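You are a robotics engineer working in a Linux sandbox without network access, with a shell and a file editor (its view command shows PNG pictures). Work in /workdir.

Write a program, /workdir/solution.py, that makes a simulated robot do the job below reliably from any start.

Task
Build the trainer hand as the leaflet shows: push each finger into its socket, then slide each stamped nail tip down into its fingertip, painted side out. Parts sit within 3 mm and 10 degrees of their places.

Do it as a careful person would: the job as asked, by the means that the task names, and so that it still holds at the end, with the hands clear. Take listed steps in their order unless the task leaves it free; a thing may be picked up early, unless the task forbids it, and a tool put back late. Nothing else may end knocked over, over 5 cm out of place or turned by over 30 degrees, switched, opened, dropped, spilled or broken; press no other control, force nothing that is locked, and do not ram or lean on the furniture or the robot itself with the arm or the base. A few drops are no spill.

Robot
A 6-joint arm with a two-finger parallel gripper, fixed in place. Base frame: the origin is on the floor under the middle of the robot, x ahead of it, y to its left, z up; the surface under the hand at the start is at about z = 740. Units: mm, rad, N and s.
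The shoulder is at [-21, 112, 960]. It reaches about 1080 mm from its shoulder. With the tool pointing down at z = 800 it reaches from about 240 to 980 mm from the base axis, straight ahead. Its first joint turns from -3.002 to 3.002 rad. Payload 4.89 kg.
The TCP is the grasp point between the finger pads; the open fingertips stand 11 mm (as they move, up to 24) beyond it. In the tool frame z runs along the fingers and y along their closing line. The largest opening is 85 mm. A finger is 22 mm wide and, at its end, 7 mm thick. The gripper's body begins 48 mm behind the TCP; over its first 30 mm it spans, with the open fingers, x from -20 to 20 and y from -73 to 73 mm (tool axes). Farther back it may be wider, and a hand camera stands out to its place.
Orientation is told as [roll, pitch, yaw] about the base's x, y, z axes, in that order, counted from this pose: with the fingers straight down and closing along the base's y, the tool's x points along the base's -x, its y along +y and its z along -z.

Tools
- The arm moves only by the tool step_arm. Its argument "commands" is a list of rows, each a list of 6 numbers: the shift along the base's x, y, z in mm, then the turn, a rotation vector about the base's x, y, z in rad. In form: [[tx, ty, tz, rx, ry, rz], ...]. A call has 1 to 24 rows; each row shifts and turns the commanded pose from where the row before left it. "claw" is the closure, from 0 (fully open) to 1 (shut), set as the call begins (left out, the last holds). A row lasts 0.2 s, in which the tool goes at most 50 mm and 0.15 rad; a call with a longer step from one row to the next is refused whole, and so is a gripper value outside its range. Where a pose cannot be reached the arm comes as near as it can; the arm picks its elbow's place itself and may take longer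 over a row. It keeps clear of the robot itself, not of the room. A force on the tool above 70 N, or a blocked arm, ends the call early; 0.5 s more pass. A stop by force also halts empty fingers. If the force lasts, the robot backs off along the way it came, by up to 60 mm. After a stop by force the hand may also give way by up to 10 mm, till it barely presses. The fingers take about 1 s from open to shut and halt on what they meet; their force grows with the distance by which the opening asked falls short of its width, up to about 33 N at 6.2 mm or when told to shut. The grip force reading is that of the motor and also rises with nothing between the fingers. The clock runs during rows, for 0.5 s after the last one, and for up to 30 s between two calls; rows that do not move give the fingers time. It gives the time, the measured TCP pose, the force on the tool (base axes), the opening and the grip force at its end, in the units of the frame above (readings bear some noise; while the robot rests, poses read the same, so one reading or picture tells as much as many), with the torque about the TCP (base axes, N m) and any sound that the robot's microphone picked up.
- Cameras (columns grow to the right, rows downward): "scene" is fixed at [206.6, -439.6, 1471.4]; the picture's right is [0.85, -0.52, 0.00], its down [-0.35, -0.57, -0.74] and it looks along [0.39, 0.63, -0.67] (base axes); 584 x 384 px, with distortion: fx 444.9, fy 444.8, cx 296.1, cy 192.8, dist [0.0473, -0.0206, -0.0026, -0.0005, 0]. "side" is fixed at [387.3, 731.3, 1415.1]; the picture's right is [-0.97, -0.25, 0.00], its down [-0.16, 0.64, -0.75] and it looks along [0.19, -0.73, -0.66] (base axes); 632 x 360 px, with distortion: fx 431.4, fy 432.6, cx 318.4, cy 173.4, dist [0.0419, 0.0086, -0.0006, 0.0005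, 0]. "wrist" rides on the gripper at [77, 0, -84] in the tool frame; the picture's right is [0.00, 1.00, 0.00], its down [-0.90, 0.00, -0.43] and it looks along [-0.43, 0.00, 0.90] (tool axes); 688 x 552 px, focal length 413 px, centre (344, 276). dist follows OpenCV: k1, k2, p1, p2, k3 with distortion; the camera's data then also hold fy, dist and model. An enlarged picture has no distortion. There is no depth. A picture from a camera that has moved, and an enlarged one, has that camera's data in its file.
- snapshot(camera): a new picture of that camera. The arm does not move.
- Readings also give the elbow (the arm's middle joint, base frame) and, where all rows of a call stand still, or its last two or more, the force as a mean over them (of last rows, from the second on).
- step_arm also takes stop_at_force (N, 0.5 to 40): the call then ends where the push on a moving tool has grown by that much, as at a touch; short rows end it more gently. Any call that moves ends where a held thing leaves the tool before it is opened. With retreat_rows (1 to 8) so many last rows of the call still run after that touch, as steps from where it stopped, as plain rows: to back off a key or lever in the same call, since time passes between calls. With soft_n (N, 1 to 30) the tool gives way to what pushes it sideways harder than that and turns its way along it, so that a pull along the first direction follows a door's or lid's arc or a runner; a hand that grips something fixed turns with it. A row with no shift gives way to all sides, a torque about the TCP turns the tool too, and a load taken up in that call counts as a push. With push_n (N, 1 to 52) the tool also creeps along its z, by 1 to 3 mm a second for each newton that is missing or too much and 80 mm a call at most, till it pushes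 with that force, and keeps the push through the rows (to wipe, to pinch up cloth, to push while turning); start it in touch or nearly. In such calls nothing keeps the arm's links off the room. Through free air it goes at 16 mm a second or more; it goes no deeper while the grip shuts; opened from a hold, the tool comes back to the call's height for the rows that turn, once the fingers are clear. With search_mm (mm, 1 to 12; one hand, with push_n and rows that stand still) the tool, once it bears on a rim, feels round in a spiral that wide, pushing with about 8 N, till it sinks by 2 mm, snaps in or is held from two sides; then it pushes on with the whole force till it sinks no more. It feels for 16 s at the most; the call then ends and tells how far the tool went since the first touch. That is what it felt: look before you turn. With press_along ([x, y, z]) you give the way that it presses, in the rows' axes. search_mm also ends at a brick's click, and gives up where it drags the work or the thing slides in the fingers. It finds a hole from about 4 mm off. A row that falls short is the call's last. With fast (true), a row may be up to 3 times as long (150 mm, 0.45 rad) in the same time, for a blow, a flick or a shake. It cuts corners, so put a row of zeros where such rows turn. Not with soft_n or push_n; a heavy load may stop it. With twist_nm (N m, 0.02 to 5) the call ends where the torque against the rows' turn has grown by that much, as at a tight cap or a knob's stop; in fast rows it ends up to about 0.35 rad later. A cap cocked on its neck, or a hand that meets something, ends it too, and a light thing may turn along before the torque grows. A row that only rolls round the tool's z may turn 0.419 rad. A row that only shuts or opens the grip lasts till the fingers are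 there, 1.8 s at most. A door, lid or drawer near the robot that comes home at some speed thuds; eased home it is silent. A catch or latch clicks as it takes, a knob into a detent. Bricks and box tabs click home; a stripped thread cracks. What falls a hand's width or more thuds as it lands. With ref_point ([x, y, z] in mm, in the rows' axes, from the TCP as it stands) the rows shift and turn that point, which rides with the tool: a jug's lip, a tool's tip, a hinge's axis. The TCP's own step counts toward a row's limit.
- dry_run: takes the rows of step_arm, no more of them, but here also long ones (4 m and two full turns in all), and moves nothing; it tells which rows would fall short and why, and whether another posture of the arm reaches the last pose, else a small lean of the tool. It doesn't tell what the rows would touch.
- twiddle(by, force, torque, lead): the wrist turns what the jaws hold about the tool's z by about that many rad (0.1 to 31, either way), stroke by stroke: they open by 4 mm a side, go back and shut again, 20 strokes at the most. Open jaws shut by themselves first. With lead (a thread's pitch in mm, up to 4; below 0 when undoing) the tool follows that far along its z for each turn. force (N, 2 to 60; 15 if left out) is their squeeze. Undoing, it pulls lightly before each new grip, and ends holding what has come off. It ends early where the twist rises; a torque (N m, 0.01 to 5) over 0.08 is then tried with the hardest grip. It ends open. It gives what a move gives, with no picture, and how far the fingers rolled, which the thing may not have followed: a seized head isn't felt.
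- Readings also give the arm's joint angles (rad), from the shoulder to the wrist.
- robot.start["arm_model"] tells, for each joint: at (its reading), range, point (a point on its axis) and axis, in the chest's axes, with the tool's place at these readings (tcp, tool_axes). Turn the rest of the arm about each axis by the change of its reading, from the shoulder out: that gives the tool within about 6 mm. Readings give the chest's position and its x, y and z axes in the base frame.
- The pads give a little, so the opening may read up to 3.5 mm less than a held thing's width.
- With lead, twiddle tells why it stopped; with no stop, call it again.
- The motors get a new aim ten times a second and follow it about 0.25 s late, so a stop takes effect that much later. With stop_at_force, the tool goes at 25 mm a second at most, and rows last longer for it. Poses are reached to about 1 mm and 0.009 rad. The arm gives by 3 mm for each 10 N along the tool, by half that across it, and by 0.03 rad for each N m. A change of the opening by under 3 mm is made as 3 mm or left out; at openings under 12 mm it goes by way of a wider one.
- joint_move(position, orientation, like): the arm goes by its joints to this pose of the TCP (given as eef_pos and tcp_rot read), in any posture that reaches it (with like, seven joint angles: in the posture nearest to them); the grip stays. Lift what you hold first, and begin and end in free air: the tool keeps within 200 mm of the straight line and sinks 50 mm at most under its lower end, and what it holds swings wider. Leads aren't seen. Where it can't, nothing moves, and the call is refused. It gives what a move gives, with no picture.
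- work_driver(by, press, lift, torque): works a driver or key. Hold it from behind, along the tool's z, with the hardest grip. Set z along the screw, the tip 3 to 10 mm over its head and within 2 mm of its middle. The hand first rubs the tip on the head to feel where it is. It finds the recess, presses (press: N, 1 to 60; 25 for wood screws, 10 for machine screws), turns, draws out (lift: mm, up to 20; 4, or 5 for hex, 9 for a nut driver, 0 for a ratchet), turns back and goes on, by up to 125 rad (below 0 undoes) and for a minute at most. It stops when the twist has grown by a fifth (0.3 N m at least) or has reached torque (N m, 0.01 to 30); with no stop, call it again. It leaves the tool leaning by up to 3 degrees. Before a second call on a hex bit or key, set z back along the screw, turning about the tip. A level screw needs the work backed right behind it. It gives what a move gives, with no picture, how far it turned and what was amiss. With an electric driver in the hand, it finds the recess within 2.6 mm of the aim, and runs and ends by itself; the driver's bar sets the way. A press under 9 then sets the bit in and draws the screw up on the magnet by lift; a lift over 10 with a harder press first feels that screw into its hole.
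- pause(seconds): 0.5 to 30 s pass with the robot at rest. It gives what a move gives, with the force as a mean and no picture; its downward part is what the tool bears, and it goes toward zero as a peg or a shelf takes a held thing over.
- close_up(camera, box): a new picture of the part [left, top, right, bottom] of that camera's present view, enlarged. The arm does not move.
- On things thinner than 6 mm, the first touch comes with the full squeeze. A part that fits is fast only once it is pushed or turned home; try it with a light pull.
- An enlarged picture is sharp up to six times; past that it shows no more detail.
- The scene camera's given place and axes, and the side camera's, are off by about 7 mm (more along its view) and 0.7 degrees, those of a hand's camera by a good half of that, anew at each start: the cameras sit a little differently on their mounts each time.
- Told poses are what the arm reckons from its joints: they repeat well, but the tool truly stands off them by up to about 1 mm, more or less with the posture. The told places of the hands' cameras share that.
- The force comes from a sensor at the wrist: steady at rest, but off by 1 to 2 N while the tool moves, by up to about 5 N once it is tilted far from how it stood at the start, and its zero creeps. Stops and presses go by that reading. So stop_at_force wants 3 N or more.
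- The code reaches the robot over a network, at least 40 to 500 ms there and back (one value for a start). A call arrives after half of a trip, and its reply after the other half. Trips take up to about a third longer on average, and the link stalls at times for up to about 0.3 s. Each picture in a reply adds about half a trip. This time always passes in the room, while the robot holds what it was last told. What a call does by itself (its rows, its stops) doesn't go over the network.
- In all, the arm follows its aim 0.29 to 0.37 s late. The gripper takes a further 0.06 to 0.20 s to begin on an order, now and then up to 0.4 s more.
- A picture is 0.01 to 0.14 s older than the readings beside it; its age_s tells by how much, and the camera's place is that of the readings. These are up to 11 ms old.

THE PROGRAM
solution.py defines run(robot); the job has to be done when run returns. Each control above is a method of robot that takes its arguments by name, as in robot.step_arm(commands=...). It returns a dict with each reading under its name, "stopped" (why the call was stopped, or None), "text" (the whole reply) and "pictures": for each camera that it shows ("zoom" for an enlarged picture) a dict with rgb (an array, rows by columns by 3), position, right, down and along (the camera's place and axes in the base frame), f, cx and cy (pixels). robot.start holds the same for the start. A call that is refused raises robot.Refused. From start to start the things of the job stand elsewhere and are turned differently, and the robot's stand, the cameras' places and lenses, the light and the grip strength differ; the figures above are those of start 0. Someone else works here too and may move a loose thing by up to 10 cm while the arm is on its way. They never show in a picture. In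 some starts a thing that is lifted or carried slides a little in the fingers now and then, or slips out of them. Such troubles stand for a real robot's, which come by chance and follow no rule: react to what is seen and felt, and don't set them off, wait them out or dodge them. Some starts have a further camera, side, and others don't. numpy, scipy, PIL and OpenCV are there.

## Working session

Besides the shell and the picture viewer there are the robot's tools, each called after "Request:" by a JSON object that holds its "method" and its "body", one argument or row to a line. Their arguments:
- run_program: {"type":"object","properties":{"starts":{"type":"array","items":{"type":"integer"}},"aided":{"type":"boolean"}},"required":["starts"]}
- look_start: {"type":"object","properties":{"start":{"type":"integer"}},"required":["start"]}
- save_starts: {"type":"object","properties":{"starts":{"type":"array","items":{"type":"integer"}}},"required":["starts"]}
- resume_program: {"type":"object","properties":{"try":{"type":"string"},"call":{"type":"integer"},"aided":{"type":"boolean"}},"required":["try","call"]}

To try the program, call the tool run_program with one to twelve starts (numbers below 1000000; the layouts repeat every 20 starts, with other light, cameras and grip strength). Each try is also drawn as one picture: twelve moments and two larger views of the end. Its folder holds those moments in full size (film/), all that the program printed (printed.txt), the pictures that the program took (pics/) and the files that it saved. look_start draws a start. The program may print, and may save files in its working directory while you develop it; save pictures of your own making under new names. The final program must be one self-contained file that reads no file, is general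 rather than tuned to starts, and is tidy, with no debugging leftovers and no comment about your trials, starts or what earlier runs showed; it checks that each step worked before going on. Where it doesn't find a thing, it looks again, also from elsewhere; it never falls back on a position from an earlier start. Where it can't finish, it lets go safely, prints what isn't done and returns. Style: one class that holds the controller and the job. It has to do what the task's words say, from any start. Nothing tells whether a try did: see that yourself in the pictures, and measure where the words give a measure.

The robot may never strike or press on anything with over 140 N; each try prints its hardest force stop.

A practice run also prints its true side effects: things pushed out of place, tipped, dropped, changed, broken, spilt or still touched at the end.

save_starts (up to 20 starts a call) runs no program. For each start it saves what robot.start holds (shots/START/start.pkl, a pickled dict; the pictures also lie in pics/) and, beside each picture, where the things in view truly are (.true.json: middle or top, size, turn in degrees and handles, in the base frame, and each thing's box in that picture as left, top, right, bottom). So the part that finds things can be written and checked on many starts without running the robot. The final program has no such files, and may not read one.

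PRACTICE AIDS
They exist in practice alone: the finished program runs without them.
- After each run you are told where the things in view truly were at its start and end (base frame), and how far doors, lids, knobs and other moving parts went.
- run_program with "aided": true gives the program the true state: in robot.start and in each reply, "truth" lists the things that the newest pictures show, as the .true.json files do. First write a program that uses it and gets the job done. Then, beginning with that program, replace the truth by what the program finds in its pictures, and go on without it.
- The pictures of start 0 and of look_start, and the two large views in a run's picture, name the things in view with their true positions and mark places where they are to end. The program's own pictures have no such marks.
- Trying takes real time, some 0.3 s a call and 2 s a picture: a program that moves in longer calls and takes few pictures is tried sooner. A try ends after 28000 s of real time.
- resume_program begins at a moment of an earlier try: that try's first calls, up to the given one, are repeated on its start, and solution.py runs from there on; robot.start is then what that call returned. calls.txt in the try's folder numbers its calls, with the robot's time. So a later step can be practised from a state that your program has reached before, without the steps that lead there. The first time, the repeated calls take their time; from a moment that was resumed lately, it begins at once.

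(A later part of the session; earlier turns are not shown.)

```bash
cd /workdir; ls; wc -l src/*.py; cat src/b_job.py | sed -n 1,520p
```

```text
at.sh
base.py
build.py
dev.py
ed.py
lay.py
lg.sh
mont.py
off.py
pics
replay.py
runs
shots
solution.py
src
start0
w
  540 src/a_geo.py
 1045 src/b_job.py
   85 src/z_dev.py
   24 src/z_drop.py
   24 src/z_exp.py
 1718 total


def skin(view):
    return (view.red > .07) & (view.yellow > -.15) & (view.light > 22)


def odd_colour(view, surfaces, unseen):
    """The pixels whose colour is unlike that of the surface there: one of these, topmost first, or the table."""
    colour = np.clip(np.dstack([view.red, view.yellow, view.light / 500]) * 100 + 128, 0, 255).astype(np.uint8)
    size = min(201, int(36 * view.focal / (view.pose[2, 3] - surfaces[0][1][2, 3])) | 1)
    odd, rest = ~unseen & (view.light > 12), ~unseen
    for mask in [covered(view, [surface]) for surface in surfaces] + [rest]:
        own, rest = rest & mask, rest & ~mask
        if own.any():
            filled = np.where(own[..., None], colour, np.median(colour[own], axis=0).astype(np.uint8))
            change = colour - cv2.medianBlur(filled, size).astype(float)
            shaded = change[..., 2] < -1.5
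            alike = np.where(shaded, norm(change[..., :2], axis=2) < 25, norm(change, axis=2) < 7)
            odd &= ~(alike & (cv2.dilate(own.astype(np.uint8), None, iterations=2) > 0))
    return odd


def skin_at(view, shape, place):
    """Whether skin shows where an upright finger at this pose would have it."""
    body = covered(view, [(model([box((-5, -4), (-5, 5), (shape.top - 35, shape.top - 18))]), place)])
    return body.any() and skin(view)[body].mean() > .7


def paint_at(view, place):
    """The nail tip whose paint shows where a tip at this pose would have it, or None."""
    face = covered(view, [(model([box((-1.5, -1), (-3.5, 3.5), (26, 33))]), place)])
    face &= ~covered(view, view.hand, 1)
    if face.sum() < 12:
        return None
    red, yellow = np.median(view.red[face]), np.percentile(view.yellow[face], 70)
    if red > .2 and np.median(view.yellow[face]) < -.6:
        return SWIRL
    if red < -.17:
        return PENGUIN
    return SNOWFLAKE if -.36 < yellow < -.1 else None


def front_at(view, place):
    """The nail tip whose painted side shows at this pose, or None. The plain back may look white, too."""
    paint, face = paint_at(view, place), covered(view, [(model([box((-.1, .1), (-4, 4), (13, 30))]), place)])
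    plain = not face.any() or np.ptp(np.percentile(view.yellow[face], (3, 97))) < .25
    return None if paint is SNOWFLAKE and plain else paint


GOOD = .42      # the least match of a model that is really there


def fit_in_hole(views, shape, seat, depth, others):
    """Fits a part that is home at this seat or stands proud of it. A nail tip may also be caught askew."""
    play = (.5, .8, 1.5, .03, .03, .05) if shape.nail else (.4, .6, 1, 0, 0, .03)
    found = best(fit_pose(views, shape, shift(z=depth * share) @ seat, play, (4, 1.5, .8), others)
                 for share in (0, -.12, .3, .6))
    if not shape.nail or found.match > GOOD + .2:
        return found
    askew = [fit_pose(views, shape, seat @ shift(z=depth) @ turn('XY', *lean) @ shift(z=-3),
                      (1, 1.5, 2, .08, .08, .1), (5, 2, 1), others) for lean in product(range(-36, 37, 12), repeat=2)]
    return best([found] + [fit for fit in askew if fit.match > GOOD + .1 and front_at(views[0], fit.pose)])


# ---------------------------------------------------------------- the robot and its job

TABLE_HEIGHT = 740                      # roughly; the board's height is measured
FOCAL, PICTURE = 413, np.array([688, 552])
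YAW_LIMIT, ARM_SKEW = 160, 12           # degrees; the wrist lies to the left of the arm's plane
OPENINGS, CLAWS = (0, 8.2, 17.2, 24.1, 38.3, 59.1, 77.2, 85.1), (1, .9, .8, .72, .55, .3, .1, 0)
REACH = 885                             # from the shoulder to the wrist
WORK_AREA = (340, 450)                  # how far from the board's middle parts are looked for
LOOKOUTS = [(-50, -120), (-50, 180), (-260, -120), (-260, 180), (90, -150), (90, 150), (-100, 360), (-100, -330)]
FENCE = model([box((410, 900), (-900, 900), (0, 900)), box((-900, 900), (-900, -580), (0, 900))])
PROUD = 2.8                             # how far a part may seem to stand above its seat
GAP = 11                                # how much wider than a part the jaws open
REST, DOWN = [0] * 6, (0, 0, -1)
TRIES = 8


class HandBuilder:
    """Drives the arm and builds the hand. A step that fails raises RuntimeError and is tried anew."""

    def __init__(self, robot):
        self.robot = robot
        self.shoulder = np.add(robot.start['chest position'], robot.start['arm_model']['point'][0])
        self.correction = np.eye(4)     # the wrist camera's true pose in its told one
        self.calibrated = False
        self.bias, self.pictures = np.zeros(3), 0   # the camera's told place less the arm's reading
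        self.tint = np.zeros(2)         # the table's redness and yellowness
        self.board = self.palm = None
        self.furniture = []             # (model, pose) of table and leaflet
        self.loose = []                 # parts that are yet to be fitted
        self.seated = {}                # (place, is a nail tip) -> (model, pose on the palm)
        self.held = None                # a part, with its pose in the tool frame as `grip`
        self.setbacks = Counter()       # by step
        self.note(robot.start)

    # ------------------------------------------------------------ moving

    def note(self, reply):
        self.reply, self.opening = reply, reply['opening']
        self.tool = pose(Rotation.from_euler('xyz', reply['tcp_rot']).as_matrix(), reply['eef_pos'] + self.bias) @ HOME

    def step(self, rows, **options):
        """Runs rows of step_arm and tells why they were stopped, if so."""
        for first in range(0, len(rows), 24):
            self.note(self.robot.step_arm(commands=np.array(rows[first:first + 24], float).tolist(), **options))
            if self.reply['stopped']:
                break
        stopped, part = self.reply['stopped'], self.held
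        if part and (self.opening < max(part.width / 2, part.width - 2.5) or 'left the tool' in str(stopped)):
            self.held = None
            raise RuntimeError(f'the {part.shape.name} slipped out of the jaws')
        return stopped

    @staticmethod
    def path(poses, stride=45, swing=8):
        """Poses at short steps through the given ones. The yaw never goes by way of 180 degrees."""
        result = [poses[0]]
        for ends in zip(poses, poses[1:]):
            start, end = (np.r_[p[:3, 3], Rotation.from_matrix((p @ HOME)[:3, :3]).as_euler('ZYX', degrees=True)]
                          for p in ends)
            count = int(np.ceil(max(norm((end - start)[:3]) / stride, norm((end - start)[3:]) / swing)))
            result += [shift(*at[:3]) @ turn('ZYX', *at[3:]) @ HOME for at in np.linspace(start, end, count + 1)[1:]]
        return result

    def within_reach(self, tool):
        """The pose, drawn towards the robot as far as the arm's length asks."""
        wrist = apply(tool, (0, 0, -WRIST)) - self.shoulder
        share = np.sqrt(max(0, REACH ** 2 - wrist[2] ** 2)) / norm(wrist[:2])
        return shift(*wrist[:2] * min(0, share - 1)) @ tool

    def rows(self, targets, stride=45, swing=8):
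        poses = [self.tool, *map(self.within_reach, self.path([self.tool, *targets], stride, swing)[1:])]
        return [np.r_[b[:3, 3] - a[:3, 3], untwist(b @ inv(a))[3:]] for a, b in zip(poses, poses[1:])]

    def move(self, *targets, opening=None):
        """Goes straight through the poses and comes to rest."""
        options = {} if opening is None else {'claw': float(np.interp(opening, OPENINGS, CLAWS))}
        stopped = self.step(self.rows(targets) + [REST] * 2, **options)
        miss = untwist(inv(targets[-1]) @ self.tool)
        if norm(miss[:3]) > 5 or norm(miss[3:]) > .05:
            raise RuntimeError(f'the arm did not get there ({stopped})')

    def ease(self, target):
        """Goes slowly to the pose, and back again if it meets something."""
        start = self.tool
        if self.step(self.rows([target], 20) + [REST] * 2, stop_at_force=9):
            self.move(start)
            raise RuntimeError('something is in the way')

    def set_jaws(self, opening):
        self.step([REST], claw=float(np.interp(opening, OPENINGS, CLAWS)))
        self.step([REST])

    def feel(self, way, strides, force):
        """Advances along `way` by these steps until the force rises. Tells whether it did."""
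        return bool(self.step([np.r_[np.multiply(way, stride), 0, 0, 0] for stride in strides], stop_at_force=force))

    def things(self, without=None):
        """All that is known to stand about, as (model, pose) pairs."""
        things = self.furniture + [(part.shape, part.pose) for part in self.loose if part is not without]
        if self.board is not None:
            things.append((BOARD, self.board))
        return things + self.hand()

    def hand(self):
        return [] if self.palm is None else [(PALM, self.palm), *carried(self.palm, self.seated.values())]

    def load(self):
        return [(self.held.shape, self.held.grip)] if self.held else []

    def room(self, tool, opening, things, load=()):
        """The gap that the gripper would have at this pose. The arm has to keep 8 mm more."""
        fence = [] if self.board is None else [(FENCE, self.board)]
        return min(clearance(carried(tool, [*gripper(round(opening)), (CAMERA, np.eye(4)), *load]), things),
                   clearance(arm(tool, self.shoulder), things + fence, 33) - 8)

    def route(self, target, opening):
        """Up as far as needed, across, and down to the target."""
        things = self.things()
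        for lift in range(0, 400, 15):
            height = max(self.tool[2, 3], target[2, 3]) + lift
            above = [shift(z=height - end[2, 3]) @ end for end in (self.tool, target)]
            across = [self.within_reach(at) for at in self.path(above, 30, 15)]
            if all(self.room(at, opening, things, self.load()) > 14 for at in across):
                return [*above, target]
        raise RuntimeError('there is no clear way')

    def travel(self, target, opening=None, gently=True):
        """Goes clear of everything to the target. The jaws take the new opening on the way."""
        up, above, _ = self.route(target, max(self.opening, opening or 0))
        if opening is not None and opening > self.opening + 3 and self.room(self.tool, opening, self.things()) < 10:
            self.move(self.within_reach(up))
        if gently and above[2, 3] > target[2, 3] + 5:
            self.move(up, self.within_reach(above), opening=opening)
            self.ease(target)
        else:
            self.move(up, above, target, opening=opening)

    def reachable(self, *targets):
        if not all(np.allclose(self.within_reach(target), target) for target in targets):
            return False
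        above = shift(z=max(0, targets[0][2, 3] + 150 - self.tool[2, 3])) @ self.tool
        rows = self.rows([above, shift(z=150) @ targets[0], *targets], 1000, 45)
        try:
            return 'row' not in str(self.robot.dry_run(commands=np.array(rows).tolist()).get('would fall short'))
        except self.robot.Refused:
            return False

    # ------------------------------------------------------------ seeing

    def picture(self, points=None, margin=0):
        """A wrist picture, enlarged about the points if there are any."""
        if points is None:
            picture = self.robot.snapshot(camera='wrist')['pictures']['wrist']
        else:
            seen = apply(inv(self.tool @ MOUNT @ self.correction), np.reshape(points, (-1, 3)))
            pixels = seen[:, :2] / seen[:, 2:] * FOCAL + PICTURE / 2
            size = np.ptp(pixels, axis=0) + 2 * margin * FOCAL / seen[:, 2].min()
            half = PICTURE / 2 * np.clip((size / PICTURE).max(), 1 / 6, 1)
            middle = np.clip((pixels.min(0) + pixels.max(0)) / 2, half, PICTURE - half)
            picture = self.robot.close_up(camera='wrist', box=[*(middle - half).tolist(), *(middle + half).tolist()])
            picture = picture['pictures']['zoom']
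        view = make_view(picture, self.correction, self.opening, self.tint)
        self.pictures += 1
        self.bias = self.bias + (view.tool[:3, 3] - self.tool[:3, 3]) / self.pictures
        self.tool = view.tool
        return view

    def look(self, target, back, up, half=None, yaw=0, aside=0):
        """Looks down at the target from so far back, up and to the left of it; from higher if that is safer."""
        things = self.things()
        for rise in range(0, 400, 25):
            eye = shift(*target) @ turn('z', yaw) @ shift(-back, aside, up + rise)
            tool = self.within_reach(eye @ HOME @ shift(*-MOUNT[:3, 3]))
            if self.room(tool, 85, things, self.load()) > 18:
                break
        self.travel(tool, None if self.held else 85, gently=False)
        if half is None:
            return self.picture()
        return self.picture(apply(shift(*target) @ turn('z', yaw), [(0, -half, 0), (0, half, 0)]))

    def board_yaw(self):
        return heading(self.board[:, 0])

    def board_in(self, view, height):
        """The largest blue patch as a level pose, and whether that is the whole board."""
        clear = ~covered(view, view.hand, 6)
        patches = blobs(clear & (view.yellow < np.median(view.yellow[clear]) - .3) & (view.light > 25))
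        if not patches or len(patches[0]) < 2000:
            return None, False
        pixels = np.vstack([patch for patch in patches if len(patch) > len(patches[0]) / 6])
        guess, width, length = rectangle(on_plane(view, pixels, height))
        if abs(length - 2 * BOARD_HALF[1]) > 90 or abs(width - 2 * BOARD_HALF[0]) > 40:
            return guess, False
        if not self.calibrated:
            height = view.pose[2, 3] - (view.pose[2, 3] - height) * 2 * BOARD_HALF[1] / length
            guess = rectangle(on_plane(view, pixels, height))[0]
        found = fit_pose([view], BOARD, guess, (3, 3, 0 if self.calibrated else 4, 0, 0, .01), (12, 5, 3))
        return found.pose, found.match > GOOD

    def find_board(self):
        """Finds the blue board and returns a picture of all of it."""
        spots = [] if self.board is None else [self.board[:2, 3]]
        height = self.board[2, 3] if self.calibrated else TABLE_HEIGHT + BOARD_THICKNESS
        self.move(self.within_reach(shift(z=max(0, height + 380 - self.tool[2, 3])) @ self.tool))
        for spot in spots + [(620, 50), (620, 300), (620, -150), (800, 0), (450, 0)]:
            for _ in range(3):
                view = self.look((*spot, height), 100, 490)
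                if not self.calibrated:
                    self.aim_by_pads(view)
                board, whole = self.board_in(view, height)
                if board is None:
                    break
                if whole and norm(board[:2, 3] - spot) < 40:
                    self.board = board
                    return view
                spot = board[:2, 3]
        raise RuntimeError('the board is not to be seen')

    def find_furniture(self, view):
        """Takes the table's tint, and finds the leaflet that leans behind the board."""
        table = self.board @ shift(z=-BOARD_THICKNESS)
        strip = covered(view, [(model([box((-160, -95), (-300, 300), (-1, 0))]), table)])
        tint = np.array([np.median(view.red[strip]), np.median(view.yellow[strip])])
        self.tint, view.red, view.yellow = self.tint + tint, view.red - tint[0], view.yellow - tint[1]
        self.furniture = [(model([box((-900, 900), (-1200, 1200), (-60, 0))]), table)]
        behind = covered(view, [(model([box((92, 290), (-450, 450), (-1, 0))]), table)]) & ~covered(view, view.hand, 3)
        patches = [patch for patch in blobs(behind & (view.yellow < -.1), 5) if len(patch) > 450]
        if patches:
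            foot = on_plane(view, cv2.convexHull(np.vstack(patches).astype(np.int32)), table[2, 3])
            up = table[:3, :3] @ (135, 0, 265)
            self.furniture.append((model([solid(np.vstack([foot, foot + up, foot + up * (2, 2, 0)]))]), np.eye(4)))

    def find_palm(self, view):
        """Finds the palm by its black base, in a picture from high above."""
        height = self.board[2, 3]
        clear = ~covered(view, view.hand + self.furniture[1:], 5)
        dark = clear & (view.light < .5 * np.median(view.light)) & (abs(view.red) < .12) & (view.yellow > -.5)
        for patch in blobs(dark)[:3]:
            mask = np.zeros(dark.shape, np.uint8)
            mask[patch[:, 1], patch[:, 0]] = 1
            outline = on_plane(view, np.argwhere(mask > cv2.erode(mask, None))[:, ::-1], height + 12)
            base = shift(z=height) @ base_along(outline)
            guesses = [base @ turn('z', yaw) @ shift(y=-5) for yaw in (0, 180)]
            if self.seated:
                guesses = [max(guesses, key=lambda guess: guess[:, 0] @ self.palm[:, 0])]
            found = best(fit_pose([view], PALM, guess, (4, 4, 0 if self.calibrated else 2, 0, 0, .04), (12, 5, 2.5),
                                  riders=self.seated.values()) for guess in guesses)
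            if found.match > GOOD - .1:
                self.palm = found.pose
                return
        raise RuntimeError('the palm is not to be seen')

    def aim_by_pads(self, view):
        """Finds roughly how the camera sits on its mount, from where the pads show."""
        def fit(offset):
            guess, jaws = inv(MOUNT) @ shift(z=offset) @ MOUNT, jaw_poses(view.opening)
            found = fit_edges([(view, JAW, [])] * 2,
                              lambda values: [inv(MOUNT @ guess @ twist(values)) @ jaw for jaw in jaws],
                              [3.5] * 3 + [.005] * 3, (11, 4, 1.5, .8))
            found.pose = guess @ twist(found.values)
            return found

        self.correction = best(fit(offset) for offset in range(-15, 16, 3)).pose
        view.pose = view.told @ self.correction

    def aim_camera(self, pad_views, palm_views):
        """Finds just how the camera sits on its mount, from the pads and from the palm seen from several sides."""
        jaws = [(view, jaw) for view in pad_views for jaw in jaw_poses(view.opening)]
        items = [(view, JAW, []) for view, _ in jaws] + [(view, PALM, carried(inv(view.pose), view.hand))
                                                         for view in palm_views]

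        def palm(values):
            return self.palm @ twist([*values[6:9], 0, 0, values[9]])

        def placing(values):
            correction = self.correction @ twist(values[:6])
            return ([inv(MOUNT @ correction) @ jaw for _, jaw in jaws]
                    + [inv(view.told @ correction) @ palm(values) for view in palm_views])

        for reaches in [(6, 3, 1.5), (2, 1, .5, .5)]:
            found = fit_edges(items, placing, [1] * 3 + [.005] * 3 + [1, 1, 1, .01], reaches)
            self.palm, self.correction = palm(found.values), self.correction @ twist(found.values[:6])
        for view in [*pad_views, *palm_views]:
            view.pose = view.told @ self.correction
        if found.match < GOOD + .15:
            raise RuntimeError('the wrist camera cannot be calibrated')

    def look_at_hand(self):
        return self.look(apply(self.palm, (0, 12, 115)), 130, 250, 105, heading(self.palm[:, 0]))

    def calibrate(self, overview):
        """Looks at the palm from three sides, to calibrate the camera and to measure the board's height."""
        top, yaw = apply(self.palm, (0, 10, 60)), self.board_yaw()
        views = [self.look(top, 45, 240, 105, yaw + side) for side in (-90, 90)] + [self.look_at_hand()]
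        self.palm = fit_pose(views, PALM, self.palm, (3, 3, 3, 0, 0, .02), (12, 5, 3)).pose
        self.set_jaws(20)
        pads = self.picture(apply(self.tool, list(product((-11, 11), (-17, 17), (-14, 23)))), 3)
        self.aim_camera([overview, pads], views)
        self.board = fit_pose([overview, *views], BOARD, self.board, (2, 2, 2, 0, 0, .004), (8, 3, 1), self.hand()).pose
        self.calibrated = True
        return views[-1]

    def measure_palm(self):
        view = self.look_at_hand()
        found = fit_pose([view], PALM, self.palm, (2, 2, .3, 0, 0, .02), (8, 3, 1.5, .8),
                         carried(view.tool, self.load()), riders=self.seated.values())
        if found.match < GOOD:
            raise RuntimeError('the palm does not look as it should')
        self.palm = found.pose
        return view

    def outer_side(self, place):
        """The sense in which to turn the tool so that its camera is on the side away from the taller fingers."""
        return -1 if apply(inv(self.palm), place[:3, 3])[1] > 25 else 1

    def part_in_hole(self, view, shape, seat, depth, others):
        """Fits a part in its hole. A nail tip that does not seem to be home is looked at from the side as well."""
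        found = fit_in_hole([view], shape, seat, depth, others)
        if shape.nail and found.match > GOOD and found.pose[2, 3] > seat[2, 3] + PROUD:
            yaw = self.board_yaw() + 60 * self.outer_side(seat)
            side = self.look(apply(seat, (0, 0, depth + 10)), 130, 190, 35, yaw)
            found = fit_in_hole([view, side], shape, seat, depth, others)
        return found

    def check_hand(self, view):
        """Notes which parts sit in their places. One that stands proud counts as loose."""
        for place, shape in JOB:
            known = self.seated.pop((place, shape.nail), None)
            if shape.nail and (place, False) not in self.seated:
                continue
            seat = self.palm @ known[1] if known else self.seat_of(place, shape)
            found = self.part_in_hole(view, shape, seat, shape.depth, self.hand() + carried(view.tool, self.load()))
            shows = paint_at(view, found.pose) is shape if shape.nail else skin_at(view, shape, found.pose)
            if shows and found.match > GOOD:
                if found.pose[2, 3] < self.seat_of(place, shape)[2, 3] + PROUD:
                    self.seated[place, shape.nail] = shape, inv(self.palm) @ seat
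                else:
                    self.loose.append(Record(shape=shape, pose=found.pose, upright=True))

    def missing(self, kinds):
        """Those of these kinds of which a part is neither fitted nor found."""
        found = [part.shape for part in self.loose] + [shape for shape, _ in (*self.seated.values(), *self.load())]
        lacking = Counter(shape.name for _, shape in JOB) - Counter(shape.name for shape in found)
        return [kind for kind in kinds if lacking[kind.name]]

    def standing_finger(self, views, hole, shapes):
        """The finger that stands in this hole of the rack, with its pose, or None."""
        foot, others = self.board @ shift(*hole[:2]), self.things()
        if not skin_at(views[0], THUMB, foot):
            return None

        def fit(shape, yaw):
            return fit_pose(views, shape, foot @ turn('z', yaw), (.8, .8, .8, 0, 0, .17), (3, 1.2), others)

        shape = best(fit(shape, yaw) for shape in shapes for yaw in (-30, 30, 90, 180)).shape
        found = best(fit(shape, yaw) for yaw in range(0, 360, 24))
        found = fit_pose(views, shape, found.pose, (.5, .5, .5, 0, 0, .08), (1.5, .8), others)
        return Record(shape=shape, pose=found.pose, upright=True) if found.match > GOOD else None

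    def survey_fingers(self):
        middle, yaw = apply(self.board, (-20, 200, 55)), self.board_yaw()
        views = [self.look(middle, 150, 250, 125, yaw), self.look(middle, 30, 260, 125, yaw)]
        for hole in HOLES:
            part = self.missing(FINGERS) and self.standing_finger(views, hole, self.missing(FINGERS))
            if part:
                self.loose.append(part)

    def look_at_nails(self):
        return self.look(apply(self.board, (-22, -195, 20)), 190, 210, 110, self.board_yaw())

    def standing_nail(self, view, slot, likely):
        """The nail tip that stands in this slot of the rack, or None. One that shows its back is the likely one."""
        seat = self.board @ shift(*slot[:2])
        found = self.part_in_hole(view, SWIRL, seat, slot[2], self.things())
        paint, rise = front_at(view, found.pose), found.pose[2, 3] - seat[2, 3]
        if found.match < (GOOD - .15 if paint else GOOD + .05) or not (paint or likely):
            return None
        place = found.pose if rise > PROUD else seat
        return Record(shape=paint or likely, pose=place @ turn('z', 0 if paint else 180), upright=True)

    def survey_nails(self):
        view = self.look_at_nails()
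        parts = [self.standing_nail(view, slot, None) for slot in SLOTS]
        self.loose += filter(None, parts)
        for slot in [slot for slot, part in zip(SLOTS, parts) if not part]:
            self.loose += filter(None, [self.standing_nail(view, slot, kind) for kind in self.missing(NAILS)[:1]])

    def surfaces(self):
        """What a part may lie on besides the table, topmost first: the palm's base, the racks and the board."""
        return [(model(PALM.solids[:1]), self.palm)] + [(model([body]), self.board) for body in BOARD.solids[::-1]]

    def support_under(self, point):
        """The height of the level surface at this spot."""
        for shape, place in self.surfaces():
            top = shape.solids[0].corners[:, 2].max()
            if (shape.solids[0].planes @ (*apply(inv(place), point)[:2], top - 1, 1)).max() < 0:
                return place[2, 3] + top
        return self.board[2, 3] - BOARD_THICKNESS

    def floors_about(self, point, radius):
        return {self.support_under(point + (x, y, 0)) for x, y in polygon(radius, 8)}

    def stray_patches(self, view, nail, others):
        """The level poses of the patches that may be a lying nail tip, or finger, the likeliest first."""
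        unseen = covered(view, standing_out(others, self.board[2, 3] + 20) + view.hand, 2)
        mask = odd_colour(view, self.surfaces(), unseen) if nail else skin(view) & ~unseen
        least, usual, most = ((6, 16), (13, 34), (26, 48)) if nail else ((9, 15), (21, 55), (45, 115))
        height = self.board[2, 3] + (0 if nail else 8)
        patches = [rectangle(on_plane(view, pixels, height)) for pixels in blobs(mask, 5, 30)]
        patches.sort(key=lambda patch: norm(np.log(np.add(patch[1:], 1) / usual)))
        return [place for place, *sides in patches
                if np.less(least, sides).all() and np.less(sides, most).all()
                and (abs((inv(self.board) @ place)[:2, 3]) < WORK_AREA).all()]

    def lying_part(self, near, shapes, others):
        """Looks closely at a part of one of these shapes that lies near a point. Returns it, or None."""
        nail, yaw = shapes[0].nail, self.board_yaw()
        behind = apply(inv(self.board), near)[0] > 0
        views = [self.look(near, -10 if behind else 25, 230, 60 if nail else 85, yaw)]
        patches = [patch for patch in self.stray_patches(views[0], nail, others) if norm(patch[:3, 3] - near) < 45]
        if not patches:
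            return None
        axis = patches[0] @ turn('z', 90)
        middle = axis[:3, 3]
        aside = 90 * np.sign(apply(inv(self.palm), middle)[1])
        views.append(self.look(middle, -10 if behind else 80, 220, 45 if nail else 70, yaw, aside))
        floors = self.floors_about(middle, 14 if nail else 30)
        stances = [(floor, 0) for floor in floors]
        if len(floors) > 1:
            stances += [((min(floors) + max(floors)) / 2, slope) for slope in (-30, -17, 17, 30)]

        def fit(shape, guess, spread, reaches):
            return fit_pose(views, shape, guess, spread, reaches, others, (0, 0, shape.top / 2))

        found = best(fit(shape, shift(z=floor + shape.half[0] - middle[2]) @ axis @ turn('ZYZ', way, 90 + slope, roll)
                         @ shift(z=-shape.waist), (2.5, 2.5, 4, .09, .09, 0), (12, 4, 1.5, .8))
                     for shape, (floor, slope), way, roll in product(
                         shapes[:1] if nail else shapes, stances, (0, 180), [0] if nail else (0, 90, 180, 270)))
        if nail:
            paint = front_at(views[0], found.pose)
            if paint:
                found.shape = paint
            else:
                found.pose = found.pose @ shift(NAIL_THICKNESS * .6) @ turn('z', 180)
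        found = fit(found.shape, found.pose, (1, 1, 1, .03, .03, 0 if nail else .1), (3, 1.5, .8))
        if found.match > GOOD + .05 and any(found.shape is shape for shape in shapes):
            return Record(shape=found.shape, pose=found.pose, upright=False)
        return None

    def survey_strays(self, overview):
        """Searches the table, from one place after another, for the parts that are not in their racks."""
        examined = []
        for eye in [None, *LOOKOUTS]:
            if not self.missing(FINGERS + NAILS):
                return
            view = self.look(apply(self.board, (*eye, 0)), 0, 400, yaw=self.board_yaw()) if eye else overview
```

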